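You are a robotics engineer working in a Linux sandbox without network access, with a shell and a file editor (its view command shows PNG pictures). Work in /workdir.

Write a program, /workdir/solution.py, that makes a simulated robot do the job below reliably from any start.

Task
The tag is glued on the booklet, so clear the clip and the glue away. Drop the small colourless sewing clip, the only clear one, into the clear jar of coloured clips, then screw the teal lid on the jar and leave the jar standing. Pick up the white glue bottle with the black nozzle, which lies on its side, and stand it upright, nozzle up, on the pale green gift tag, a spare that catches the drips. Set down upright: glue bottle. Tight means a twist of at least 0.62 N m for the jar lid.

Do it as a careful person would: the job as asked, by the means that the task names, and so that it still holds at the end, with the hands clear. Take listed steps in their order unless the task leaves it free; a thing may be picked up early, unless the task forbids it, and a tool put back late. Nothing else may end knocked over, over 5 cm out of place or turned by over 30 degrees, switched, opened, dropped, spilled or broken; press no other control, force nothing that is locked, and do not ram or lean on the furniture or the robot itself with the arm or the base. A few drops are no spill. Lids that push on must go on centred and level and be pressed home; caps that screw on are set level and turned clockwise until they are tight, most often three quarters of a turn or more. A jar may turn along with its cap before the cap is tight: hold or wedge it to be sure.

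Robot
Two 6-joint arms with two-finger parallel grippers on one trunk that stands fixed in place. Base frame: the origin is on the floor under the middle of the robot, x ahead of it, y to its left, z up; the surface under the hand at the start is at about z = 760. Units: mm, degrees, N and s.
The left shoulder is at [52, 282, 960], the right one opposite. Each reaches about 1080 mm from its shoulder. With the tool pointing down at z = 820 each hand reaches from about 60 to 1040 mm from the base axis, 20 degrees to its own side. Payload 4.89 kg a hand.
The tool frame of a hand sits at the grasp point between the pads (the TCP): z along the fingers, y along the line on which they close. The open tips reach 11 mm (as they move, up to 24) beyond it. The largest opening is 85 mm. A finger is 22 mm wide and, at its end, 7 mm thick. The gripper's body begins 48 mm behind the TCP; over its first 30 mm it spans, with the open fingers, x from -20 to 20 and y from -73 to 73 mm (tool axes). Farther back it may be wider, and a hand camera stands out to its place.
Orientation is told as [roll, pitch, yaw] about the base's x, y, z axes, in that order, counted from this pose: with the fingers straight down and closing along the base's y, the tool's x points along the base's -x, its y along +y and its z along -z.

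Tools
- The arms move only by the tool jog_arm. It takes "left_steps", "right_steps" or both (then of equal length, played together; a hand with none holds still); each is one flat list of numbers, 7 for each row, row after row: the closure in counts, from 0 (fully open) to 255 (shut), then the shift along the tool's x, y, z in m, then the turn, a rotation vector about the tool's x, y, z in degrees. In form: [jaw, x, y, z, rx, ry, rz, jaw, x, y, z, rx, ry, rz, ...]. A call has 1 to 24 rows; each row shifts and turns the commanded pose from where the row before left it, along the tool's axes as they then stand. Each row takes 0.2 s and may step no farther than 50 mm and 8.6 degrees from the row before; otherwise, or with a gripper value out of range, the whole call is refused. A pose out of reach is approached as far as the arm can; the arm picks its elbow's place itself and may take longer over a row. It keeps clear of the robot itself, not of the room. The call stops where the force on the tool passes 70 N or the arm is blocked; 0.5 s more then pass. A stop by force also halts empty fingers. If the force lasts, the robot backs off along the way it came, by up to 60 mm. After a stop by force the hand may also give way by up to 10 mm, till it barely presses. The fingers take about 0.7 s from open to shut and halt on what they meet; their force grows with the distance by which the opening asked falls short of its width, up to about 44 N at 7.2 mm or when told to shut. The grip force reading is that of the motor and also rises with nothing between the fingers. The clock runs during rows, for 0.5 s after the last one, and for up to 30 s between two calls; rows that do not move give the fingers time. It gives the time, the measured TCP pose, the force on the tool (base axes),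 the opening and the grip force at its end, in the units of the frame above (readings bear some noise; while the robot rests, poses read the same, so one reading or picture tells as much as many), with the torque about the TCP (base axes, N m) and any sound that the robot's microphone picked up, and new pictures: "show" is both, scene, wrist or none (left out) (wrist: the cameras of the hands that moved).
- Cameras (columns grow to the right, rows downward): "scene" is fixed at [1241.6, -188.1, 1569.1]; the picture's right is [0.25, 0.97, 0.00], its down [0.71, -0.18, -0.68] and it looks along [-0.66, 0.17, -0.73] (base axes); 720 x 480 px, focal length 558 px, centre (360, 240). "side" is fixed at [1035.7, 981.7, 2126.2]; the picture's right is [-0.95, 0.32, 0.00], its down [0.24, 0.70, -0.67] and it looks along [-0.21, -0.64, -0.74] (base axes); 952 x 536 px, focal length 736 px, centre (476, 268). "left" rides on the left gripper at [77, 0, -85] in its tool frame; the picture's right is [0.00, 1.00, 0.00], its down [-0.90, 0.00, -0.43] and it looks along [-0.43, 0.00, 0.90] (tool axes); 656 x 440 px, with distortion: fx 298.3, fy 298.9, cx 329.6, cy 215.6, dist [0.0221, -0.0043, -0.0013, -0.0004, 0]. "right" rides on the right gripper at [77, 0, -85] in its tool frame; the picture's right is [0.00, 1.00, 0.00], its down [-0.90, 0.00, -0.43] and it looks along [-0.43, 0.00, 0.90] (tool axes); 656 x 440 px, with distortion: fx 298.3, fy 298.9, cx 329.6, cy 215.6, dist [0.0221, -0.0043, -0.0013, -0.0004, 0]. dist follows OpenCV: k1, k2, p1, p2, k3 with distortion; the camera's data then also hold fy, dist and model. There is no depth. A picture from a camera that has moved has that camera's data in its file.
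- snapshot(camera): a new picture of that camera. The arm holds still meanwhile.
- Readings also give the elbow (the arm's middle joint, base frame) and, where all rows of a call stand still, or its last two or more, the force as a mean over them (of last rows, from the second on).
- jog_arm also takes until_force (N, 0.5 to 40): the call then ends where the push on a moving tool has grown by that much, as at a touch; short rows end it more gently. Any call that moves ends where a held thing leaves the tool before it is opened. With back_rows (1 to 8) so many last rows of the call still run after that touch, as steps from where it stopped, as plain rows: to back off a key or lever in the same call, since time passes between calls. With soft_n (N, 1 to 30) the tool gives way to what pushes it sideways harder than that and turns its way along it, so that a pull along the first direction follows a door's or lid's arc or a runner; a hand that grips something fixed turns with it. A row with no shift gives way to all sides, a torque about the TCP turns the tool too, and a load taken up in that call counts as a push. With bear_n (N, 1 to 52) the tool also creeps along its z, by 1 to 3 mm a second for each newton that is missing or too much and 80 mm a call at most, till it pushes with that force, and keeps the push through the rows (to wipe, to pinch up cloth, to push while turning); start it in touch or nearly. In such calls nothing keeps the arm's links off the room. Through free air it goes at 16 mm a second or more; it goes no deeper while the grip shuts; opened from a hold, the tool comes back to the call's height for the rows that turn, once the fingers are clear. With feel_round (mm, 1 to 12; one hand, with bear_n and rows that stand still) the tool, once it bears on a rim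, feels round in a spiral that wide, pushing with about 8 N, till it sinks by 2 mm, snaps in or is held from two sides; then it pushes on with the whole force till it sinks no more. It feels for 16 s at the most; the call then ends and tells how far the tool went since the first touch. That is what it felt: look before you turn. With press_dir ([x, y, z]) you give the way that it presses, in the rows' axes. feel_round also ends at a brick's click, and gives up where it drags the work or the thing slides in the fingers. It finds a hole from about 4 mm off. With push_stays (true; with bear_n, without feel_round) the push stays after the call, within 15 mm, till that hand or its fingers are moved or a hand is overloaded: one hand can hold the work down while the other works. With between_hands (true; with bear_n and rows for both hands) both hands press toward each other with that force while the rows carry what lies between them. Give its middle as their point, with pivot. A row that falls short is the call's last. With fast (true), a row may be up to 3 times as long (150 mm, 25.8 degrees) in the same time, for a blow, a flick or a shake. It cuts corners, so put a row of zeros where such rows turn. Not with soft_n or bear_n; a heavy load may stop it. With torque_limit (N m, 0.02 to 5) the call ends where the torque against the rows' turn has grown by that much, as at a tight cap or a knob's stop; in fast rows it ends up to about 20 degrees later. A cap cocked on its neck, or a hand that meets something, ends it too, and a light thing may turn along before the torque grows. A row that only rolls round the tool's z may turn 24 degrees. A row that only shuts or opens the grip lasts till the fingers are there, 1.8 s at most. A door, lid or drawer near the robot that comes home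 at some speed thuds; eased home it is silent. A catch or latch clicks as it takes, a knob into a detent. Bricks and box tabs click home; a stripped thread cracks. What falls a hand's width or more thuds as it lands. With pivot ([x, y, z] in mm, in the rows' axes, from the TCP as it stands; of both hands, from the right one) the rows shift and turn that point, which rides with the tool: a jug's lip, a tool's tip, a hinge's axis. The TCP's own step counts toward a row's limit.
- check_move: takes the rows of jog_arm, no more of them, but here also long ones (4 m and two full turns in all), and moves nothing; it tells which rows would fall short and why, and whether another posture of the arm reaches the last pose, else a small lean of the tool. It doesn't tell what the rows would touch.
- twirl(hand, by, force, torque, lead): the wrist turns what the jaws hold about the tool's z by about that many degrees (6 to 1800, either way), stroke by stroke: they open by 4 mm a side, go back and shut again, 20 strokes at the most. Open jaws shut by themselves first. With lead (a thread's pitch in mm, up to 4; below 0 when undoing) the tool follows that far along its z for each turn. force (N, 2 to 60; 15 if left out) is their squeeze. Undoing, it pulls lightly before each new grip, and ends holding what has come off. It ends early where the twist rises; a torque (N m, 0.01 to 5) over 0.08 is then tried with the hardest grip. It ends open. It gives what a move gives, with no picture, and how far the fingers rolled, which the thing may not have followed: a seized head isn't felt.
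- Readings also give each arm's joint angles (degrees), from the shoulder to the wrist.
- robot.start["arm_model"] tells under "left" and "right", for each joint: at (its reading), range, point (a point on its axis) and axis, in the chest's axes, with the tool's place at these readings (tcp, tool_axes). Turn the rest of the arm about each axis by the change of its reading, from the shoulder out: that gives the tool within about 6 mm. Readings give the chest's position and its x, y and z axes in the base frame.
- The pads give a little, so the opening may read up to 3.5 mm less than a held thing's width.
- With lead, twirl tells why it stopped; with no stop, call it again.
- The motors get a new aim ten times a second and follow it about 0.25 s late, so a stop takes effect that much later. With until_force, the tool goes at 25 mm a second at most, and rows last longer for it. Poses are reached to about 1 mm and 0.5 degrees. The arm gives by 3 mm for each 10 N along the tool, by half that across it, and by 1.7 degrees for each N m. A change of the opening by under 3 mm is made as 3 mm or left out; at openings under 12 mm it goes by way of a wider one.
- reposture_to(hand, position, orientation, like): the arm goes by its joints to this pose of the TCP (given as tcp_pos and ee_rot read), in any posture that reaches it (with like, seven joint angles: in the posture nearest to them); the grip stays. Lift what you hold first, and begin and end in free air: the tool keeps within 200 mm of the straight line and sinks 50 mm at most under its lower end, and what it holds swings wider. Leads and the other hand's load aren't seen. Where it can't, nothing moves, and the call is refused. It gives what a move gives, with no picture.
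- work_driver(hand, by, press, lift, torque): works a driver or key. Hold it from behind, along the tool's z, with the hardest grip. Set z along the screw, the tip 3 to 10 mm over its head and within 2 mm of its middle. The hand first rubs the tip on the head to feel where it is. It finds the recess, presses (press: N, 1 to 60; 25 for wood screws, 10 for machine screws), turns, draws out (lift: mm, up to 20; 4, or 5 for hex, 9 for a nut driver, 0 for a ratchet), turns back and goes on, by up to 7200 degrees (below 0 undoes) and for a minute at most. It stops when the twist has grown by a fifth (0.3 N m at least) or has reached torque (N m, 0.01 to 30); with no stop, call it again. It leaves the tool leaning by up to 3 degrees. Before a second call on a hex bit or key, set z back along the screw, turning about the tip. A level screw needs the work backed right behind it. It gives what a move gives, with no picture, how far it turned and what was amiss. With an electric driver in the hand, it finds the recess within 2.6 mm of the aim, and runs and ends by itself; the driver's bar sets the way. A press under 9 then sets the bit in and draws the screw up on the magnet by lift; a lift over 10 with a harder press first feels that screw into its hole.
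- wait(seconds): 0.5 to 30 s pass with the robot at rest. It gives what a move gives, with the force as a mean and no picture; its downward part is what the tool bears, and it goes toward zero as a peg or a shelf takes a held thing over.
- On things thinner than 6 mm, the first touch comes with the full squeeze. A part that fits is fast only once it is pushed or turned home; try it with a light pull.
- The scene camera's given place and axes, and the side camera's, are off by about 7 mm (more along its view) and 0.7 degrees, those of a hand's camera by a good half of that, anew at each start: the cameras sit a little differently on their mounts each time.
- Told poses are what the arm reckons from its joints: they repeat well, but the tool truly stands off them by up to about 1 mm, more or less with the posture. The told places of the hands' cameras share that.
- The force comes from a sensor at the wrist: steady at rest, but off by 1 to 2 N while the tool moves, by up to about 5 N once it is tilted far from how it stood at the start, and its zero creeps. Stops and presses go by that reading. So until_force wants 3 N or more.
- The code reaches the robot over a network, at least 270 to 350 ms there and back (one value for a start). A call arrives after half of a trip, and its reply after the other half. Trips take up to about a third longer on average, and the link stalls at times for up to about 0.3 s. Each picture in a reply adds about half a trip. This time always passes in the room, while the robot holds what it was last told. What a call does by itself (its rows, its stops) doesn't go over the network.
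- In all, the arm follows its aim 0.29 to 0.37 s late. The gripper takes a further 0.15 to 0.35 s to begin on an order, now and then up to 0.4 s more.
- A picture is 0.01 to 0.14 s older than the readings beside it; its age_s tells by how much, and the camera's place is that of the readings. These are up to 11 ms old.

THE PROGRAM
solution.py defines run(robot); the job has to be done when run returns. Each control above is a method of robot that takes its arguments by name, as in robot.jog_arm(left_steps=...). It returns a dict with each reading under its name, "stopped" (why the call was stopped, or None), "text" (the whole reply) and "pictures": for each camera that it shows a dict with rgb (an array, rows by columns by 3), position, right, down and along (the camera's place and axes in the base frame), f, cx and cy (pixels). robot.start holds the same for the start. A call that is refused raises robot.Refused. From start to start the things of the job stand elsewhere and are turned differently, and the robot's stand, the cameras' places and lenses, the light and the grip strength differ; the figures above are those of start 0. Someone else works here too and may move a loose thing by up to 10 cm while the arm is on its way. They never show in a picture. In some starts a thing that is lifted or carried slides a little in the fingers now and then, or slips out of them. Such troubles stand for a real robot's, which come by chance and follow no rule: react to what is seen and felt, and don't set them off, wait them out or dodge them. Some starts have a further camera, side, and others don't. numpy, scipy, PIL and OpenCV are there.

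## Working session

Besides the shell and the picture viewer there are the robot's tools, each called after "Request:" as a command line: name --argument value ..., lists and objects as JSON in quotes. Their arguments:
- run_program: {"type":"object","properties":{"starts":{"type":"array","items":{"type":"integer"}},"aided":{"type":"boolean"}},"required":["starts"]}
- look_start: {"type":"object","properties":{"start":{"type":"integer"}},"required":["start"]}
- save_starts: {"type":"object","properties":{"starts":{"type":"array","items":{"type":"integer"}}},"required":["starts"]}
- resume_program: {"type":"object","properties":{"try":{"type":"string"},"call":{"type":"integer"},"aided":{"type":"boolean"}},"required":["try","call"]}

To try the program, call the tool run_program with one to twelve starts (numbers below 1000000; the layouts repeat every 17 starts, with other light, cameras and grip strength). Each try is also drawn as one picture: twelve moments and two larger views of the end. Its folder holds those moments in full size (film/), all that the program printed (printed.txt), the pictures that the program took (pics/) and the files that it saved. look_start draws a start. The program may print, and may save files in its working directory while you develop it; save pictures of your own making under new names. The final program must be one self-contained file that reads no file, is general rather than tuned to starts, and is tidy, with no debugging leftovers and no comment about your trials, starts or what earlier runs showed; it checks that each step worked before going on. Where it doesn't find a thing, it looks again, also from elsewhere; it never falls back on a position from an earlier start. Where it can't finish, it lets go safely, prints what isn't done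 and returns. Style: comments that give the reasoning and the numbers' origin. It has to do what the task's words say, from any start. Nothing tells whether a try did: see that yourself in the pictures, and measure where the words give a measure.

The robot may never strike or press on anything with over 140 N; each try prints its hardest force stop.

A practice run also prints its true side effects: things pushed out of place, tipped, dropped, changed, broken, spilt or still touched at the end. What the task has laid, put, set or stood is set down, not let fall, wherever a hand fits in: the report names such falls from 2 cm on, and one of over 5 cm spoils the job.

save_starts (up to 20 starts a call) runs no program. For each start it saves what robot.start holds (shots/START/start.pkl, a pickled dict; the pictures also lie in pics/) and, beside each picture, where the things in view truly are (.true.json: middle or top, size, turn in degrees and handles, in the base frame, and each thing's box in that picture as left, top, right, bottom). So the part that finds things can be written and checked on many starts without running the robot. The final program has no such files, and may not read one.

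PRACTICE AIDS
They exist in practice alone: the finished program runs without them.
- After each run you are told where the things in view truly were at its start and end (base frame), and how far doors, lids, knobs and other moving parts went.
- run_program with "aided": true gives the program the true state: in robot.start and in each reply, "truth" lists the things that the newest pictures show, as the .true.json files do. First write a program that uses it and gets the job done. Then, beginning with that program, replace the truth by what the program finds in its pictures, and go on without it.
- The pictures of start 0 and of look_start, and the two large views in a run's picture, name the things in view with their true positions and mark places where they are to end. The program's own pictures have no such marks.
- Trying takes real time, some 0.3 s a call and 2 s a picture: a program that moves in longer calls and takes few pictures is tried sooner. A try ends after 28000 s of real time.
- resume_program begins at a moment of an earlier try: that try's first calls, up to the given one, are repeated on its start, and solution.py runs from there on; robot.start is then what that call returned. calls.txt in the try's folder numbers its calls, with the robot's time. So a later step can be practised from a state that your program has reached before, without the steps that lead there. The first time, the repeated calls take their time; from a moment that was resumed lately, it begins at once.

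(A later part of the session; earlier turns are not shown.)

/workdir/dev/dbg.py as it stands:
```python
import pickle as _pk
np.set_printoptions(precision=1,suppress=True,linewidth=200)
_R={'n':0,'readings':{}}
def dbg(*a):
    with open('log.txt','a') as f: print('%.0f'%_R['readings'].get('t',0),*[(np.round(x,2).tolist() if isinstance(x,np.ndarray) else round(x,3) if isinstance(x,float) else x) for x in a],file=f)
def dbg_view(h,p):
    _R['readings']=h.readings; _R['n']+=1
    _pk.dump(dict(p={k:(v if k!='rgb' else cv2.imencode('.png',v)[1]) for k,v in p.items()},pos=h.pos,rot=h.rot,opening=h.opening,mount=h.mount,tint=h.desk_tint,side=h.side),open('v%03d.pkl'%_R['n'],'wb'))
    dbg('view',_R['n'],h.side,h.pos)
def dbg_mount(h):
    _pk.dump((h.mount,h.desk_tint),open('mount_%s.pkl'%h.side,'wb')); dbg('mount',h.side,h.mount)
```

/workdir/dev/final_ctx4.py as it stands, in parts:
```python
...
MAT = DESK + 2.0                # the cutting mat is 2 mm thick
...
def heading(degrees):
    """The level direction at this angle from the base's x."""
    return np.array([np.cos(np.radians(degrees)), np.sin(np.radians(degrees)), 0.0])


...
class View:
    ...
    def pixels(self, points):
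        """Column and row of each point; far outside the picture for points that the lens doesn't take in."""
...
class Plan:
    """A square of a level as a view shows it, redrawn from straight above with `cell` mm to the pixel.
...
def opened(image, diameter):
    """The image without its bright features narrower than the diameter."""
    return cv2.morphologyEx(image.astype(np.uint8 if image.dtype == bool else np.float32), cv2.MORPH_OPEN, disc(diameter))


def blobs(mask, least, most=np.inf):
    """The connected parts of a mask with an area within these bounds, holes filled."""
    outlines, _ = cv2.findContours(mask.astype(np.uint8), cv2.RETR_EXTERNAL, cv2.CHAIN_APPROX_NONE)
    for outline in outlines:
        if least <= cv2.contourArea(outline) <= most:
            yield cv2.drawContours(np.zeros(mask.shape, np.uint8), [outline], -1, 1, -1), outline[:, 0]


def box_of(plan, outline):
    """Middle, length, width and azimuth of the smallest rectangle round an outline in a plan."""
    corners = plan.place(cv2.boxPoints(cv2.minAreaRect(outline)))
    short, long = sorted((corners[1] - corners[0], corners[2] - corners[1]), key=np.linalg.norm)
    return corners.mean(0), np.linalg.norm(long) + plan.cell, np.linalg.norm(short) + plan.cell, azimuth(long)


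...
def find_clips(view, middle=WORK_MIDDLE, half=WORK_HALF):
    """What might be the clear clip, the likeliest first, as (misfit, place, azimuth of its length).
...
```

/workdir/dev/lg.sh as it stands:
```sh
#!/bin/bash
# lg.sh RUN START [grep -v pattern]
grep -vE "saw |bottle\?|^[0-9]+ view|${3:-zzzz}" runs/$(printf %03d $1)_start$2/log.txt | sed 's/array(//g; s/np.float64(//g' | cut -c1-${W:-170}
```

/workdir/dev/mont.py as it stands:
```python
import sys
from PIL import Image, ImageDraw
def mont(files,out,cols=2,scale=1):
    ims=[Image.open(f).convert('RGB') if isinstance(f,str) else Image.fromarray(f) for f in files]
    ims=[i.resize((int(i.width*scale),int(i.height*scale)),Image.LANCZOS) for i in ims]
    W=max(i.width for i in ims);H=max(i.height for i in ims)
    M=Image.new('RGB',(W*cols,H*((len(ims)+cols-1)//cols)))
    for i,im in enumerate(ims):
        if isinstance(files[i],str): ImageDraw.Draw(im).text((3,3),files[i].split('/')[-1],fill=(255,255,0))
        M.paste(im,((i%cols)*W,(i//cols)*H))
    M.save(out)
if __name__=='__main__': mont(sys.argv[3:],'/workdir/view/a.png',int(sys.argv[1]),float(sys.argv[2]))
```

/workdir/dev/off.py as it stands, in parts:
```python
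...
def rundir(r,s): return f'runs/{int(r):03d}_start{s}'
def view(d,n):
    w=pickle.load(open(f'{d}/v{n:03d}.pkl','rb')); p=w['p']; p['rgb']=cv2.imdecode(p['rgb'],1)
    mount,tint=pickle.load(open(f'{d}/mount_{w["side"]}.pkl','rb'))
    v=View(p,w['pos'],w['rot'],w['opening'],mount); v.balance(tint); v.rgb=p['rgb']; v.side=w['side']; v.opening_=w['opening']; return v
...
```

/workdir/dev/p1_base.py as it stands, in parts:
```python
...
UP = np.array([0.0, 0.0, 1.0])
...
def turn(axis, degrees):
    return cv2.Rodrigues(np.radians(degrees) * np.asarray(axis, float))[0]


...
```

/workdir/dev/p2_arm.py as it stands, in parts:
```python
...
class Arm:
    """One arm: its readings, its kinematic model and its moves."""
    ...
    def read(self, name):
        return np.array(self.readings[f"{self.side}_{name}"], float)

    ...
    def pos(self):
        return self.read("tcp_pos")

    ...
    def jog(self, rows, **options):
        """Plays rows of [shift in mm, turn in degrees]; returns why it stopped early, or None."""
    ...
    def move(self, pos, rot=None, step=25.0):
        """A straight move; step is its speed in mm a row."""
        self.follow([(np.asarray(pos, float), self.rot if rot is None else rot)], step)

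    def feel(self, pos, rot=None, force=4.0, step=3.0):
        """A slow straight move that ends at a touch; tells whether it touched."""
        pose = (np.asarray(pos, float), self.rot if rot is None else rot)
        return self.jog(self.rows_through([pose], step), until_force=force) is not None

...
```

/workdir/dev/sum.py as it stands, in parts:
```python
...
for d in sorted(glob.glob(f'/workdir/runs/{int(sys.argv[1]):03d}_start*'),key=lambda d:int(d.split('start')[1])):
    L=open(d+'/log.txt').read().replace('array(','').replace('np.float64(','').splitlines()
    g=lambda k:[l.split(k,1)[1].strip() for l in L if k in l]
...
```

```bash
cd /workdir; sed 's/np.float64//g' runs/021_start29/printed.txt | cut -c1-110 | head -45
```

```text
start [0. 0. 0.] [0.4, -0.6, -8.1] [0.2, 1.3, 2.0] 0.03 50.3 stopped in row 2 (le
--- yaw 20 err [-1.1 -0.9 -0. ] touch 7.0
hooked [ 0.3 -0.7  7. ] [0.5, 0.5, -28.5] [2.8, -0.6, 10.1] -0.02 50.3 None
   14 [(6.7), (7.0), (6.2), (5.8)]
turned [-1.9 -1.   5.8] [0.7, 0.0, 11.4] [-4.8, 2.6, 6.9] -1.13 51.7 None
level  [-1.1 -0.6  5.9] [0.5, -1.3, 11.8] [-4.9, 1.8, 7.0] -0.92 52.0 None
--- yaw 14 err [-0.5 -1.8 -0. ] touch 6.0
hooked [-0.2 -1.1  6.5] [0.4, 0.9, -22.0] [3.5, 0.2, 9.3] -0.03 52.0 None
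   11 [(5.6), (5.7), (3.3), (2.5)]
turned [-1.4 -1.3  2.5] [0.2, 0.0, 10.0] [-2.4, 3.8, 7.7] -0.57 52.0 None
level  [-0.7 -1.3  2.2] [0.1, -0.9, 10.2] [-3.6, 2.7, 6.7] -0.47 52.0 None
--- yaw 18 err [0.6 0.9 0. ] touch 7.3
hooked [-0.5  0.8  6.9] [0.1, 0.7, -25.7] [1.7, -1.4, 7.4] 0.03 52.0 None
   1 [(3.0)]
turned [-1.4  1.3  3. ] [0.3, 0.8, -22.7] [1.0, -2.1, 1.3] -0.02 52.0 None
level  [-0.8  0.5 -0.6] [0.3, -0.7, -22.7] [-1.1, -2.0, 7.9] 0.0 52.0 None
--- yaw 36 err [0.3 1.8 0. ] touch 7.7
hooked [0.2 1.2 6.9] [0.7, 0.7, -44.2] [3.7, -3.8, 7.3] 0.05 52.0 None
   6 [(6.6), (6.5), (6.6), (3.5)]
turned [-1.1  1.7  3.5] [0.8, 0.9, -26.4] [-1.0, -2.9, 1.4] -0.03 52.0 None
level  [-0.3  0.9 -0.4] [0.6, -0.3, -26.5] [-3.9, -2.4, 7.0] -0.02 52.0 None
--- yaw 27 err [ 2.  -0.3 -0. ] touch 6.5
hooked [-1.3  0.8  6.7] [0.7, 0.6, -35.2] [4.1, -3.1, 8.6] 0.03 52.0 None
   2 [(6.6), (2.9)]
turned [-2.2  1.3  2.9] [0.7, 0.6, -29.3] [4.0, -2.2, 2.0] 0.01 52.0 None
level  [-1.6  1.1 -0.7] [0.7, -0.6, -29.4] [1.2, -1.6, 7.7] -0.03 52.0 None
--- yaw 35 err [-0.8 -2.3 -0. ] touch 7.3
hooked [-1.4 -1.3  6.8] [1.0, 0.7, -43.7] [3.4, -1.3, 6.6] -0.06 52.0 None
   14 [(6.6), (6.6), (6.5), (6.5)]
turned [-2.2 -1.1  6.5] [1.3, 0.0, -1.7] [2.3, 0.1, 7.4] -0.01 52.0 None
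level  [-1.7 -1.4  6.4] [1.3, -1.1, -1.6] [-0.8, 0.9, 8.3] -0.02 52.0 None
--- yaw 26 err [ 1.2  0.5 -0. ] touch 6.5
hooked [-1.2  1.1  6.4] [0.6, 0.6, -33.5] [2.3, -2.3, 8.8] 0.02 52.0 None
   1 [(3.1)]
turned [-1.7  1.3  3.1] [0.9, 0.8, -31.0] [1.0, -2.0, 1.4] 0.0 52.0 None
level  [-1.2  0.9 -0.4] [0.6, -0.8, -30.6] [0.8, -2.8, 7.4] -0.01 52.0 None
--- yaw 30 err [-1.7 -1.6 -0. ] touch 7.0
hooked [-0.3 -2.   6.7] [0.7, 0.8, -38.5] [1.3, -0.8, 7.9] -0.03 52.0 None
   14 [(6.6), (6.5), (6.3), (6.4)]
turned [-0.9 -1.8  6.4] [1.5, -0.5, 2.4] [-1.8, 0.9, 8.1] -0.63 52.0 None
level  [-1.  -2.   6.4] [1.5, -1.3, 2.6] [-4.0, 1.0, 7.1] -0.45 52.0 None
--- yaw 23 err [ 2.2 -0.8 -0. ] touch 6.2
hooked [-1.6  1.   3.3] [0.5, 0.8, -30.3] [3.5, -1.9, 5.6] 0.04 52.0 None
   1 [(0.7)]
turned [-2.1  1.4  0.7] [0.5, 0.6, -27.8] [3.0, -2.4, 3.8] -0.01 52.0 None
```

```bash
cd /workdir; cat dev/p1_base.py dev/dbg.py dev/p2_arm.py > solution.py; cat >> solution.py <<'E'
def run(robot):
    R=dict(robot.start); h=Arm(robot,R,'left'); h.closure=255
    def at_(): return h.pos+h.rot@foot-seat
    def z(): return float(at_()[2])
    foot=np.array([0,0,24.]); r0=h.rot; seat=h.pos+h.rot@foot+np.array([-0.3,0.6,0])
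    rng=np.random.default_rng(3); still=[0]*6
    for k in range(30):
        variant=k%3
        if variant==0: yaw=rng.uniform(15,50); e=np.array([rng.uniform(-1.5,1.5),rng.choice([-1,1])*rng.uniform(1.0,2.2),0])
        tilt,rest,bear,wig=[(6,1.5,8,0),(9,3,12,0),(9,3,12,1)][variant]
        rot=r0@turn((0,0,1),yaw); err=rot@e
        h.move(h.pos+(17+seat[2]+24-h.pos[2])*UP,step=6)
        tilted=rot@turn((0,1,0),tilt)
        aim=seat+7*UP+err-3*rot[:,0]-tilted@foot
        h.move(aim+8*UP,tilted,step=5); T0=h.read('wrist_torque'); F0=h.read('wrist_force')
        h.feel(aim-9*UP,tilted,step=2.0); z0=z()
        rows=[[1,0,0,0,0,0]]*5
        if wig: rows+=[[0,0,0,0,0,4],[0,0,0,0,0,-4],[0,0,0,0,0,-4],[0,0,0,0,0,4]]
        h.jog(rows+[still]*2,bear_n=bear,pivot=list(foot),**({'soft_n':5} if wig else {}))
        s='v%d e %s z0 %.1f | hook %s F %s T %s'%(variant,np.round(e[:2],1),z0,np.round(rot.T@at_(),1),np.round(rot.T@(h.read('wrist_force')-F0),1),np.round(rot.T@(h.read('wrist_torque')-T0),2).tolist())
        h.jog([[0,0,0,0,-(tilt-rest)/3,0]]*3+[still],bear_n=bear,pivot=list(foot))
        z1=z(); n=0
        while n<12 and z()>min(z1-1.5,5.2) and z()>4 and abs(h.read('wrist_torque')[2]-T0[2])<0.25:
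            h.jog([[0,0,0,0,0,-3],still],bear_n=bear); n+=1
        s+=' | z1 %.1f n %d z %.1f tw %.2f'%(z1,n,z(),h.read('wrist_torque')[2]-T0[2])
        tw=h.read('wrist_torque')[2]-T0[2]
        h.jog([[-0.4,0,0,0,-rest/3,1.0 if tw<-0.2 else 0]]*3+[still]*3,bear_n=bear,pivot=list(foot)); s+=' | level %.1f'%z()
        if z()>1.5 and n<12: h.jog([still]*2,bear_n=8,feel_round=2); s+=' felt %.1f'%z()
        if z()<1.5:
            F=h.read('wrist_force')-F0; c=at_()+0.15*F; seat=seat+0.5*np.array([c[0],c[1],0]); s+=' OK %s'%np.round(c[:2],1)
        print(s)
E
```

```text
(no output)
```

Request:
resume_program --try "018_start29" --call 180

```text
start 29: the program crashed; ended at 998 s after 325 calls; force stops 0; side effects: clip jar is still touched; clip jar/cap is still touched; picture: runs/022_start29/film.png
truly, at the start (base frame, mm): sewing clip middle [871.0, 45.0, 765.0], turned -96.0 degrees; clip jar middle [750.0, 30.0, 793.0], turned -90.0 degrees; glue bottle middle [951.0, 14.0, 782.0], turned 146.0 degrees; plain gift tag middle [589.0, -91.0, 760.0], turned -4.0 degrees; tag end middle [587.0, -118.0, 760.0], turned to 0.0 degrees (shut 0.0, open 80.0); jar lid middle [750.0, 160.0, 766.0], turned -90.0 degrees; clip jaw middle [749.0, 26.0, 789.0], turned to -0.0 degrees (shut 0.0, open 32.0); sewing clip middle [752.0, 28.0, 789.0], turned -90.0 degrees; clip jaw middle [752.0, 22.0, 779.0], turned to -0.0 degrees (shut 0.0, open 32.0); sewing clip middle [750.0, 38.0, 779.0], turned 0.0 degrees
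truly, at the end (base frame, mm): sewing clip middle [734.0, 22.0, 779.0], turned 120.0 degrees; clip jar middle [748.0, 30.0, 805.0], turned -85.0 degrees; glue bottle middle [951.0, 14.0, 782.0], turned 146.0 degrees; plain gift tag middle [589.0, -91.0, 760.0], turned -4.0 degrees; clip jaw middle [754.0, 19.0, 801.0], turned to -0.0 degrees (shut 0.0, open 32.0); sewing clip middle [756.0, 21.0, 801.0], turned -71.0 degrees; sewing clip middle [757.0, 21.0, 791.0], turned 30.0 degrees; jar lid middle [747.0, 30.0, 837.0], turned -60.0 degrees; clip jaw middle [760.0, 20.0, 791.0], turned to -0.0 degrees (shut 0.0, open 32.0); clip jaw middle [758.0, 35.0, 791.0], turned to -0.0 degrees (shut 0.0, open 32.0); sewing clip middle [756.0, 37.0, 791.0], turned 8.0 degrees; sewing clip middle [750.0, 31.0, 781.0], turned 95.0 degrees; clip jaw middle [752.0, 34.0, 781.0], turned to -0.0 degrees (shut 0.0, open 32.0); sewing clip middle [741.0, 32.0, 781.0], turned -86.0 degrees; clip jaw middle [739.0, 30.0, 781.0], turned to -0.0 degrees (shut 0.0, open 32.0); clip jaw middle [764.0, 28.0, 781.0], turned to -0.0 degrees (shut 0.0, open 32.0)
truly, parts that move: tag end turns from 0 (shut) to 80 (open) degrees: 0 at the start, 0 to 0 on the way, 0 at the end; clip jaw turns from 0 (shut) to 32 (open) degrees: -0 at the start, -0 to -0 on the way, -0 at the end; clip jaw turns from 0 (shut) to 32 (open) degrees: -0 at the start, -0 to -0 on the way, -0 at the end; clip jaw turns from 0 (shut) to 32 (open) degrees: -0 at the start, -0 to -0 on the way, -0 at the end; clip jaw turns from 0 (shut) to 32 (open) degrees: -0 at the start, -0 to -0 on the way, -0 at the end; clip jaw turns from 0 (shut) to 32 (open) degrees: -0 at the start, -0 to -0 on the way, -0 at the end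; clip jaw turns from 0 (shut) to 32 (open) degrees: -0 at the start, -0 to -0 on the way, -0 at the end; clip jaw turns from 0 (shut) to 32 (open) degrees: -0 at the start, -0 to -0 on the way, -0 at the end
5.4
v0 e [-0.6 -1. ] z0 6.1 | hook [ 0.3  0.  -6.2] F [-4.8  2.3 -6.2] T [-0.18, -0.03, 0.02] | z1 5.8 n 3 z 3.1 tw -0.03 | level -1.7 OK [ 0.3 -0.2]
v1 e [-0.6 -1. ] z0 6.0 | hook [-0.2 -0.1 -5.2] F [ -6.9   0.6 -10. ] T [0.17, -0.03, -0.11] | z1 5.6 n 1 z 0.9 tw 0.04 | level -1.6 OK [-0.5  0.1]
v2 e [-0.6 -1. ] z0 6.3 | hook [-1.1 -0.1 -5.1] F [-4.3  0.4 -9.5] T [0.1, -0.04, -0.2] | z1 5.5 n 3 z -0.4 tw 0.00 | level -1.7 OK [-0.1 -0.3]
v0 e [-0.6 -2.1] z0 6.9 | hook [-0.2 -1.8 -6.9] F [-5.3  1.2 -5.9] T [-0.11, -0.13, 0.05] | z1 5.8 n 12 z 5.4 tw -0.05 | level 5.7
v1 e [-0.6 -2.1] z0 6.1 | hook [-0.3 -0.3 -5.5] F [-4.8  3.2 -9.9] T [-0.34, -0.06, 0.07] | z1 5.5 n 7 z -0.7 tw 0.00 | level -2.0 OK [-0.6 -0.1]
v2 e [-0.6 -2.1] z0 7.2 | hook [ 0.1  0.2 -5.1] F [ -3.7   0.5 -11. ] T [-0.26, -0.07, 0.01] | z1 4.8 n 4 z 1.2 tw 0.03 | level -2.3 OK [-0.1 -0. ]
v0 e [-0.1 -1.9] z0 5.8 | hook [ 0.7 -0.6 -5.8] F [-5.4  1.8 -6.3] T [-0.3, -0.09, 0.07] | z1 5.2 n 12 z 5.0 tw -0.13 | level 5.2
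v1 e [-0.1 -1.9] z0 6.1 | hook [ 0.2 -0.5 -5.6] F [-4.3  1.5 -9.6] T [-0.27, -0.1, 0.1] | z1 -2.2 n 0 z -2.2 tw 0.01 | level -2.3 OK [-0.5 -0.2]
v2 e [-0.1 -1.9] z0 6.8 | hook [-0.9 -1.2 -6.5] F [ -2.8  -0.  -10.4] T [-0.13, -0.12, 0.05] | z1 4.8 n 12 z 4.3 tw -0.06 | level 3.7
v0 e [0.6 1.1] z0 5.8 | hook [-0.3  0.8 -5.6] F [-6.8 -0.6 -5.6] T [0.02, -0.16, -0.08] | z1 4.6 n 3 z 1.3 tw 0.01 | level -2.7 OK [-0.1 -0.4]
v1 e [0.6 1.1] z0 6.1 | hook [ 0.5  0.4 -5. ] F [ -7.2  -1.4 -10.1] T [0.21, -0.13, -0.05] | z1 4.7 n 3 z 0.3 tw 0.03 | level -2.8 OK [-0.7  0.3]
v2 e [0.6 1.1] z0 5.2 | hook [ 0.2  0.2 -4.7] F [-3.2 -1.6 -9.3] T [-0.15, -0.17, -0.1] | z1 4.4 n 3 z 0.9 tw 0.09 | level -3.1 OK [ 0.1 -1.1]
Traceback (most recent call last):
  File "solution.py", line 275, in run
    h.move(h.pos+(17+seat[2]+24-h.pos[2])*UP,step=6)
    ~~~~~~^^^^^^^^^^^^^^^^^^^^^^^^^^^^^^^^^^^^^^^^^^
  File "solution.py", line 217, in move
    self.follow([(np.asarray(pos, float), self.rot if rot is None else rot)], step)
    ~~~~~~~~~~~^^^^^^^^^^^^^^^^^^^^^^^^^^^^^^^^^^^^^^^^^^^^^^^^^^^^^^^^^^^^^^^^^^^^
  File "solution.py", line 213, in follow
    raise Trouble(f"the {self.side} arm fell short of {np.round(poses[-1][0])}")
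<run_path>.Trouble: the left arm fell short of [745.  29. 860.]
```

```bash
cd /workdir; cat runs/022_start29/printed.txt | head -14
```

```text
v0 e [-0.8 -1.7] z0 7.3 | hook [-0.8 -0.5 -6.9] F [-4.8  0.7 -7.4] T [-0.22, -0.08, 0.06] | z1 7.1 n 7 z 2.5 tw -0.52 | level 0.1 OK [ 0.2 -0.6]
v1 e [-0.8 -1.7] z0 7.6 | hook [-0.8 -0.4 -7.1] F [ -5.6   2.2 -10.4] T [-0.18, -0.03, 0.02] | z1 6.8 n 8 z 6.7 tw -0.70 | level 6.8 felt 2.5
v2 e [-0.8 -1.7] z0 7.8 | hook [-0.9 -0.4 -6.4] F [ -3.3   0.5 -10.3] T [-0.35, -0.02, 0.03] | z1 6.4 n 8 z 6.7 tw -0.33 | level 6.9 felt 0.2 OK [0.7 0.7]
v0 e [-0.2  1.6] z0 7.2 | hook [-0.   1.2 -7.2] F [-3.2 -1.1 -6. ] T [0.25, -0.05, -0.05] | z1 6.9 n 4 z 3.5 tw 0.00 | level -0.2 OK [-0.5  1. ]
v1 e [-0.2  1.6] z0 8.1 | hook [-0.2  0.5 -7.2] F [-5.8 -2.  -9.7] T [0.06, 0.14, -0.01] | z1 7.1 n 4 z 1.4 tw -0.02 | level -0.4 OK [-0.7  0.8]
v2 e [-0.2  1.6] z0 8.4 | hook [-0.2  0.7 -6.6] F [-4.  -1.6 -9.4] T [0.19, -0.05, -0.03] | z1 6.6 n 4 z 0.7 tw 0.01 | level -0.4 OK [0.1 0.3]
v0 e [ 0.7 -1.5] z0 7.2 | hook [ 0.2 -0.3 -6.6] F [-4.4  3.7 -4.9] T [-0.13, -0.13, 0.06] | z1 6.7 n 5 z 3.3 tw 0.02 | level -0.4 OK [-1. -0.]
v1 e [ 0.7 -1.5] z0 8.5 | hook [-0.2 -0.3 -8.2] F [ -6.7   1.8 -10.2] T [-0.3, -0.25, 0.14] | z1 7.2 n 10 z 6.5 tw -0.68 | level 6.6 felt 6.4
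v2 e [ 0.7 -1.5] z0 7.4 | hook [ 0.   0.  -6.2] F [ -4.1  -0.2 -10.6] T [-0.24, -0.22, -0.03] | z1 6.3 n 7 z 1.1 tw 0.00 | level -0.9 OK [-0.3  0.3]
v0 e [-0.2 -1.7] z0 7.0 | hook [-0.1 -0.7 -6.7] F [-4.3  2.6 -5.3] T [-0.11, -0.08, 0.05] | z1 6.4 n 12 z 6.7 tw -0.07 | level 6.4
v1 e [-0.2 -1.7] z0 7.3 | hook [-0.2 -0.1 -7.1] F [-4.9  1.6 -9.4] T [-0.25, -0.03, 0.08] | z1 -0.9 n 0 z -0.9 tw 0.01 | level -1.1 OK [ 0.3 -0.1]
v2 e [-0.2 -1.7] z0 7.1 | hook [ 0.6 -0.1 -1.2] F [-1.6  0.7 -9.6] T [-0.05, -0.13, 0.01] | z1 -1.1 n 0 z -1.1 tw 0.00 | level -1.6 OK [0.4 0.1]
v0 e [1.4 1.8] z0 6.9 | hook [ 0.8  1.5 -6.9] F [-6.5 -0.8 -5.7] T [0.11, -0.18, -0.07] | z1 6.2 n 2 z 2.6 tw 0.01 | level -1.6 OK [-0.1  1. ]
v1 e [1.4 1.8] z0 7.1 | hook [ 0.8  0.9 -5.7] F [ -5.   -3.4 -10. ] T [0.26, -0.27, -0.1] | z1 5.8 n 2 z -1.0 tw 0.00 | level -1.3 OK [-1.1  1.4]
```

```bash
cd /workdir
cp dev/final_ctx4.py solution.py; dev/lg.sh 17 30 | head -20; grep -n " view " runs/017_start30/log.txt | sed -n 9,30p | cut -c1-80; head -5 runs/017_start30/printed.txt; for s in 31 33; do echo $s; head -4 runs/017_start$s/printed.txt;  dev/lg.sh 17 $s | grep -B30 -m1 plan | grep -v mount | cut -c1-130; done
```

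```text
25 mount left [76.25, -1.32, -87.5, -19.77, -20.17, 88.11]
57 mount right [78.6, -0.64, -86.29, -20.25, -20.04, 88.33]
57 clip [910.95, 172.14, 766.0] 42.709 left [910.95, 172.14, 786.24] [-0.0, 0.0, 24.59]
73   close [(1.379428118908374, [911.5, 172.3, 766. ]), 47.5637971774072)]
82 grasp clip 9.9 [911.3, 172.1, 787.3]
90 INJECTED clip [813.9, 47.0, 880.7] 0.0
90 TROUBLE the left arm was stopped: practice drop
97 clip [911.46, 172.31, 761.65] -137.291 left [911.46, 172.31, 786.24] [-0.0, 0.0, 24.59]
105   close [(2.3907421038656906, [989.6,  88.6, 766. ]), 32.00539799479372)]
105 clip [989.6, 88.65, 766.0] 32.005 left [984.2, 85.27, 788.07] [10.0, 0.0, 24.59]
114   close []
121 clip [1002.59, -99.15, 766.0] 165.964 right [1001.72, -99.16, 788.16] [10.0, 0.0, 24.59]
134   close []
142 clip [897.0, -108.5, 766.0] 90.0 right [897.0, -108.5, 786.24] [-0.0, 0.0, 24.59]
153   close []
160 clip [950.8, -194.9, 766.0] 18.435 right [951.52, -194.66, 787.99] [6.0, 0.0, 24.59]
166   close []
228 clip [867.0, 103.0, 766.0] 45.0 left [867.0, 103.0, 786.24] [-0.0, 0.0, 24.59]
237   close []
242 clip [950.74, -196.1, 766.0] 21.801 right [951.44, -195.82, 787.99] [6.0, 0.0, 24.59]
57:73 view 9 left [910.8, 172.4, 840.4]
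63:105 view 10 left [912.0, 172.7, 841.9]
66:114 view 11 left [984.8, 85.0, 842.8]
68:121 view 12 left [954.0, 108.3, 968.8]
70:134 view 13 right [1001.9, -99.3, 843.0]
72:142 view 14 right [952.1, -133.5, 965.3]
74:153 view 15 right [896.7, -108.5, 841.5]
76:160 view 16 right [863.5, -126.4, 970.1]
78:166 view 17 right [951.7, -194.4, 843.0]
80:171 view 18 right [915.5, -207.3, 971.2]
81:178 view 19 right [619.7, -199.6, 1018.9]
82:182 view 20 right [829.9, -160.0, 949.1]
83:187 view 21 right [840.2, -149.6, 959.7]
84:196 view 22 right [780.1, -60.1, 959.9]
113:208 view 23 left [620.7, 200.2, 1019.3]
114:213 view 24 left [829.8, 161.2, 950.1]
115:218 view 25 left [840.4, 150.1, 959.9]
116:228 view 26 left [780.3, 59.4, 960.5]
130:237 view 27 left [867.6, 103.0, 841.3]
132:242 view 28 left [876.6, 114.2, 972.5]
134:254 view 29 right [952.3, -196.6, 843.1]
136:260 view 30 right [915.3, -208.4, 970.4]
Could not drop the clear clip into the jar: the left arm was stopped: practice drop.
Could not screw the lid on the jar: the left arm was stopped: practice drop.
Could not screw the lid on the jar: the lid does not find the jar's neck.
Could not screw the lid on the jar: the lid does not find the jar's neck.
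Could not screw the lid on the jar: the lid does not find the jar's neck.
31
Could not drop the clear clip into the jar: the left arm was stopped: practice drop.
Could not screw the lid on the jar: the left arm was stopped: practice drop.
Could not screw the lid on the jar: the lid does not find the jar's neck.
Could not screw the lid on the jar: the lid does not find the jar's neck.
55 clip [872.56, 227.51, 766.0] 52.125 left [872.56, 227.51, 786.24] [-0.0, 0.0, 24.59]
72   close [(2.01706295031294, [873.6, 229.7, 766. ]), 55.37585284698888)]
81 grasp clip 10.0 [873.5, 229.6, 787.0]
89 INJECTED clip [763.1, 49.3, 879.9] 0.0
89 TROUBLE the left arm was stopped: practice drop
96 clip [873.55, 229.69, 761.65] -127.875 left [873.55, 229.69, 786.24] [-0.0, 0.0, 24.59]
104   close []
110 clip [953.53, -97.88, 766.0] 165.964 right [954.26, -98.07, 787.99] [6.0, 0.0, 24.59]
123   close []
128 clip [846.5, 161.0, 766.0] 90.0 left [846.5, 161.0, 786.24] [-0.0, 0.0, 24.59]
142   close []
148 clip [776.27, 123.22, 766.0] 124.695 left [776.27, 123.22, 786.24] [-0.0, 0.0, 24.59]
155   close [(0.7430119674126001, [774.1, 124. , 766. ]), 124.21571495782929)]
165 grasp clip 10.0 [773.7, 124.0, 784.9]
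172 over jar [749.8, 29.8, 760.0] [750.8, 29.4, 760.0]
177 at mouth [0.2, -0.2, 0.0] 0.08 [-0.2, 0.1, 0.61]
189 plan right 110.0 -28.0
33
Could not drop the clear clip into the jar: the fingers shut to 0 mm, which is not the clip.
Could not drop the clear clip into the jar: the left arm was stopped: practice drop.
Could not screw the lid on the jar: the left arm was stopped: practice drop.
Could not screw the lid on the jar: the lid does not find the jar's neck.
53 clip [850.07, 25.08, 766.0] 67.834 right [850.07, 25.08, 786.24] [-0.0, 0.0, 24.59]
66   close [(1.3023521143843095, [850.2,  25.2, 766. ]), 70.46334386095896)]
75 grasp clip 0.0 [850.4, 24.8, 787.1]
75 TROUBLE the fingers shut to 0 mm, which is not the clip
83 clip [850.22, 25.22, 761.65] -112.166 left [850.22, 25.22, 786.24] [-0.0, 0.0, 24.59]
93   close [(1.1395654390356893, [860. , 109.4, 766. ]), 77.59259911223873)]
93 clip [859.99, 109.44, 766.0] 77.593 left [859.99, 109.44, 786.24] [-0.0, 0.0, 24.59]
100   close [(1.6584999187533016, [860.1, 109.1, 766. ]), 78.23171056291633)]
110 grasp clip 10.1 [859.5, 108.9, 786.9]
116 INJECTED clip [805.3, 70.3, 880.2] 0.0
116 TROUBLE the left arm was stopped: practice drop
123 miss [2.6, 0.8, 1.8] [0.1, -0.2, -0.1]
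123 clip [860.06, 109.1, 761.65] -102.407 left [860.06, 109.1, 786.24] [-0.0, 0.0, 24.59]
132   close []
139 clip [823.19, 88.96, 766.0] 111.038 left [823.46, 88.25, 787.99] [6.0, 0.0, 24.59]
146   close [(0.9324903464195281, [824. ,  88.5, 766. ]), 111.80138592127965)]
155 grasp clip 10.1 [824.7, 87.6, 788.5]
162 over jar [749.6, 29.8, 760.0] [750.2, 29.8, 760.0]
167 at mouth [0.2, -0.2, 0.0] 0.087 [0.1, -0.1, -0.19]
178 plan right 110.0 -28.0
```

```bash
cd /workdir; cat > dev/t31.py <<'E'
exec(open('/workdir/dev/off.py').read())
d=rundir(17,30); P=np.array([868,105,766.])
ims=[]
for n in (10,24,25,26,27,28):
    v=view(d,n); x,y=v.pixels([P])[0].astype(int); x=np.clip(x,60,595); y=np.clip(y,45,394)
    ims.append(cv2.resize(v.rgb[y-45:y+45,x-60:x+60],None,fx=4,fy=4,interpolation=cv2.INTER_CUBIC))
    print(n,[(round(c[0],2),c[1][:2],round(c[2])) for c in find_clips(v,P,60)])
mont(ims,'view/a.png',3,1.0)
E
python3 dev/t31.py
```

```text
10 []
24 [(1.98, array([868.86, 104.99]), 46)]
25 [(2.34, array([867.13, 102.88]), 45)]
26 [(2.04, array([866.46, 103.35]), 48)]
27 [(3.42, array([869.44, 106.46]), 31)]
28 [(2.06, array([867., 103.]), 45)]
```

View /workdir/view/a.png

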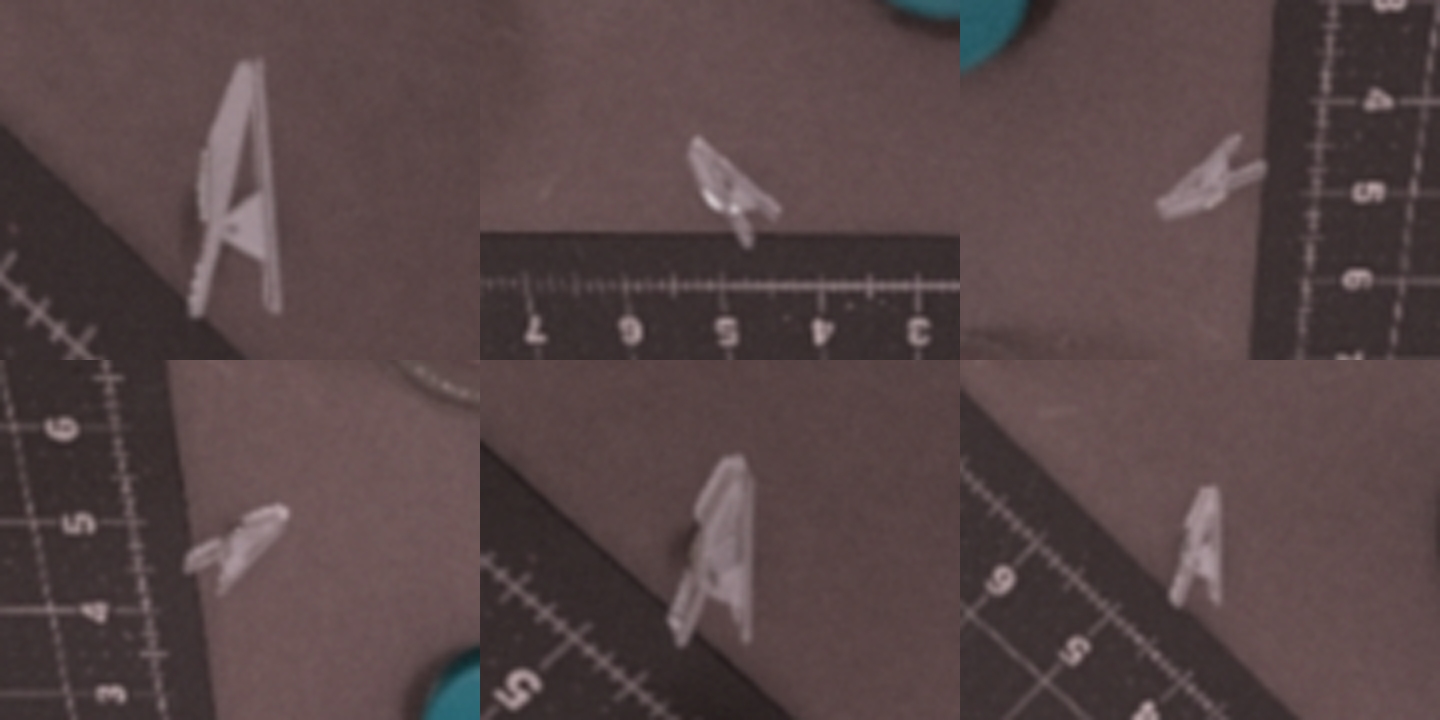

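```bash
cd /workdir; cat dev/t28.py; cat > dev/t32.py <<'E'
exec(open('/workdir/dev/off.py').read())
d=rundir(17,30); P=np.array([868,105,766.])
ims=[]
for n in (10,11,12,24,25,26,27,28):
  v=view(d,n)
  for cell in (0.5,):
   for op in (5,2.5):
    plan=Plan(v,P,30,MAT+4,cell)
    solid=opened(plan.light,op/cell); lighter=solid-opened(solid,21/cell)
    if op==2.5: ims.append(cv2.resize(np.dstack([np.clip(lighter*400,0,255).astype(np.uint8)]*3),None,fx=3,fy=3))
    for level in (0.15,0.3):
        for blob,outline in blobs((lighter>level)&plan.seen,50/cell**2,600/cell**2):
            place,length,width,direction=box_of(plan,outline); inside=blob>0
            slant=(place-v.pos)[:2]/(v.pos[2]-MAT); el,ew=(7*abs(slant@heading(direction+a)[:2]) for a in (0,90))
            hull=cv2.contourArea(cv2.convexHull(outline))*cell**2
            print(n,op,level,place[:2],'L %.1f W %.1f (%.1f %.1f) fill %.2f hull %.2f area %.0f dir %.0f red %.2f blue %.2f'%(length,width,el,ew,inside.sum()*cell**2/length/width,hull/length/width,inside.sum()*cell**2,direction,np.median(plan.red[inside]),np.median(plan.blue[inside])))
mont(ims,'view/a.png',4,1.0)
E
python3 dev/t32.py
```

```text
exec(open('/workdir/dev/off.py').read())
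from multiprocessing import Pool
def one(d):
    s=int(d.split('start')[1]); T=truth(s); c=T['sewing clip']['centre']; J,_=fakejob(s); tr=[];fa=[]
    for n in range(1,11):
        v=view(d,n)
        if n>8 and v.opening_<30: continue
        cl=find_clips(v) if n<=8 else find_clips(v,v.hand_pos,130)
        sil=silhouette(v,lathed(BODY_PROFILE,*J.bottle))
        t=[m for m,p,a in cl if apart(p,c)<8 or (s==26 and apart(p,(869,98))<8)]
        tr.append('%.1f'%t[0] if t else '-' if in_sight(v,lathed([(0,20)],np.array(c,float),UP))==1 else '.')
        fa+=[(round(m,1),n,tuple(np.round(p[:2]-J.jar[:2]).astype(int).tolist())) for m,p,a in cl if m<2.8 and apart(p,c)>=8 and not(s==26 and apart(p,(869,98))<8) and outside(sil,v.pixels(p[None]))[0]>0]
    return s,' '.join(tr),sorted(fa)[:4]
ds=sum((sorted(glob.glob(f'runs/{int(r):03d}_start*')) for r in sys.argv[1:]),[])
with Pool(8) as P:
    for r in P.map(one,ds): print(*r)
10 2.5 0.15 [896. 105.] L 60.5 W 4.5 (0.6 1.6) fill 0.62 hull 0.71 area 168 dir 90 red -0.06 blue 0.01
10 2.5 0.15 [872.29 102.15] L 28.5 W 18.8 (0.1 1.0) fill 0.46 hull 0.66 area 246 dir 46 red -0.08 blue 0.01
10 2.5 0.3 [896.75 110.  ] L 49.5 W 3.0 (0.4 1.7) fill 0.69 hull 0.80 area 103 dir 90 red -0.06 blue 0.01
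10 2.5 0.3 [867.75 103.5 ] L 22.8 W 9.3 (0.2 0.8) fill 0.58 hull 0.69 area 123 dir 45 red -0.10 blue 0.02
11 2.5 0.15 [894. 121.] L 28.5 W 8.5 (6.4 0.3) fill 0.33 hull 0.54 area 80 dir 90 red -0.05 blue 0.01
12 5 0.15 [896.5 105. ] L 60.5 W 3.5 (0.2 1.0) fill 0.77 hull 0.78 area 162 dir 90 red -0.05 blue 0.01
12 5 0.15 [881.5 105. ] L 60.5 W 6.5 (0.2 0.6) fill 0.86 hull 0.86 area 338 dir 90 red 0.00 blue -0.01
12 2.5 0.15 [895.75 105.  ] L 60.5 W 5.0 (0.2 1.0) fill 0.60 hull 0.81 area 180 dir 90 red -0.05 blue 0.01
12 2.5 0.15 [881.5 105. ] L 60.5 W 6.5 (0.2 0.6) fill 0.86 hull 0.86 area 339 dir 90 red 0.00 blue -0.01
12 2.5 0.3 [896.75 105.  ] L 60.5 W 3.0 (0.2 1.0) fill 0.72 hull 0.74 area 130 dir 90 red -0.06 blue 0.01
12 2.5 0.3 [881.25 105.  ] L 60.5 W 6.0 (0.2 0.6) fill 0.84 hull 0.83 area 306 dir 90 red 0.01 blue -0.01
24 5 0.15 [895.5 115. ] L 40.5 W 5.5 (1.1 3.6) fill 0.88 hull 0.88 area 196 dir 90 red -0.06 blue 0.01
24 5 0.15 [868.86 104.99] L 28.5 W 14.2 (1.0 3.1) fill 0.70 hull 0.72 area 283 dir 46 red -0.08 blue 0.02
24 5 0.3 [868.  103.5] L 22.4 W 12.5 (1.0 3.1) fill 0.67 hull 0.70 area 188 dir 45 red -0.09 blue 0.02
24 2.5 0.15 [895.25 105.  ] L 60.5 W 6.0 (1.4 3.6) fill 0.81 hull 0.89 area 293 dir 90 red -0.06 blue 0.01
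24 2.5 0.15 [870.38 104.63] L 30.9 W 17.1 (1.1 3.1) fill 0.62 hull 0.71 area 330 dir 45 red -0.08 blue 0.02
24 2.5 0.3 [895.75 110.25] L 50.0 W 5.0 (1.3 3.6) fill 0.70 hull 0.81 area 174 dir 90 red -0.07 blue 0.01
24 2.5 0.3 [870.5 104.5] L 29.3 W 15.8 (1.1 3.1) fill 0.55 hull 0.69 area 254 dir 46 red -0.09 blue 0.02
25 5 0.15 [896. 105.] L 60.5 W 4.5 (3.0 1.4) fill 0.84 hull 0.87 area 228 dir 90 red -0.06 blue 0.01
25 5 0.15 [869.86 104.36] L 29.7 W 15.7 (1.6 2.6) fill 0.66 hull 0.75 area 306 dir 46 red -0.08 blue 0.01
25 5 0.3 [867.13 102.88] L 21.7 W 10.8 (1.6 2.6) fill 0.76 hull 0.74 area 177 dir 45 red -0.09 blue 0.02
25 2.5 0.15 [895.75 105.  ] L 60.5 W 5.0 (3.0 1.4) fill 0.77 hull 0.87 area 234 dir 90 red -0.06 blue 0.01
25 2.5 0.15 [869.5 104.8] L 30.1 W 15.7 (1.5 2.7) fill 0.67 hull 0.76 area 316 dir 43 red -0.08 blue 0.01
25 2.5 0.3 [869.5  104.75] L 27.7 W 12.9 (1.6 2.6) fill 0.63 hull 0.77 area 224 dir 45 red -0.09 blue 0.02
26 5 0.15 [895.75  89.5 ] L 24.5 W 5.0 (2.6 2.8) fill 0.81 hull 0.77 area 99 dir 90 red -0.06 blue 0.00
26 5 0.15 [895.5  119.25] L 32.0 W 5.5 (3.3 2.8) fill 0.80 hull 0.80 area 140 dir 90 red -0.06 blue 0.01
26 5 0.15 [869.1  106.16] L 34.7 W 14.5 (3.4 1.4) fill 0.60 hull 0.68 area 302 dir 32 red -0.08 blue 0.01
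26 5 0.3 [866.46 103.35] L 24.3 W 7.7 (3.6 0.4) fill 0.81 hull 0.82 area 152 dir 48 red -0.09 blue 0.02
26 2.5 0.15 [895.5 105. ] L 60.5 W 5.5 (3.0 2.8) fill 0.79 hull 0.84 area 262 dir 90 red -0.06 blue 0.01
26 2.5 0.15 [870.38 104.13] L 34.4 W 15.0 (3.6 0.6) fill 0.61 hull 0.70 area 314 dir 45 red -0.08 blue 0.01
26 2.5 0.3 [896.25 119.25] L 32.0 W 4.0 (3.3 2.8) fill 0.74 hull 0.81 area 95 dir 90 red -0.06 blue 0.01
26 2.5 0.3 [896.25  89.  ] L 24.5 W 4.0 (2.6 2.8) fill 0.67 hull 0.73 area 66 dir 90 red -0.06 blue 0.00
26 2.5 0.3 [869.12 105.82] L 33.4 W 12.5 (3.4 1.4) fill 0.51 hull 0.67 area 213 dir 32 red -0.08 blue 0.01
27 5 0.15 [870.55 104.29] L 26.6 W 23.6 (1.9 2.8) fill 0.52 hull 0.74 area 329 dir 169 red -0.07 blue 0.01
27 5 0.3 [869.44 106.46] L 31.2 W 12.4 (3.2 0.9) fill 0.55 hull 0.68 area 213 dir 31 red -0.08 blue 0.01
27 2.5 0.15 [895.25 105.  ] L 60.5 W 6.0 (2.4 3.4) fill 0.66 hull 0.87 area 239 dir 90 red -0.05 blue 0.01
27 2.5 0.15 [871.26 106.3 ] L 30.0 W 25.8 (3.0 1.6) fill 0.46 hull 0.67 area 356 dir 74 red -0.07 blue 0.01
27 2.5 0.3 [895.75 105.  ] L 60.5 W 5.0 (2.4 3.4) fill 0.51 hull 0.73 area 153 dir 90 red -0.06 blue 0.01
27 2.5 0.3 [870.75 104.75] L 33.0 W 13.9 (3.4 0.0) fill 0.54 hull 0.65 area 247 dir 45 red -0.08 blue 0.01
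28 5 0.15 [895.75 105.  ] L 60.5 W 5.0 (1.1 1.7) fill 0.78 hull 0.86 area 236 dir 90 red -0.06 blue 0.01
28 5 0.15 [869.34 106.16] L 32.5 W 13.4 (1.5 0.4) fill 0.59 hull 0.68 area 258 dir 31 red -0.08 blue 0.01
28 5 0.3 [867. 103.] L 22.4 W 9.7 (1.4 0.0) fill 0.77 hull 0.76 area 166 dir 45 red -0.09 blue 0.01
28 2.5 0.15 [895.5 105. ] L 60.5 W 5.5 (1.1 1.7) fill 0.72 hull 0.84 area 239 dir 90 red -0.06 blue 0.01
28 2.5 0.15 [870.5 104. ] L 31.5 W 15.1 (1.5 0.1) fill 0.60 hull 0.70 area 286 dir 46 red -0.08 blue 0.01
28 2.5 0.3 [896.25 105.  ] L 60.5 W 4.0 (1.1 1.7) fill 0.72 hull 0.80 area 175 dir 90 red -0.06 blue 0.01
28 2.5 0.3 [870.5 104. ] L 29.5 W 13.2 (1.5 0.0) fill 0.55 hull 0.67 area 216 dir 45 red -0.09 blue 0.01
```

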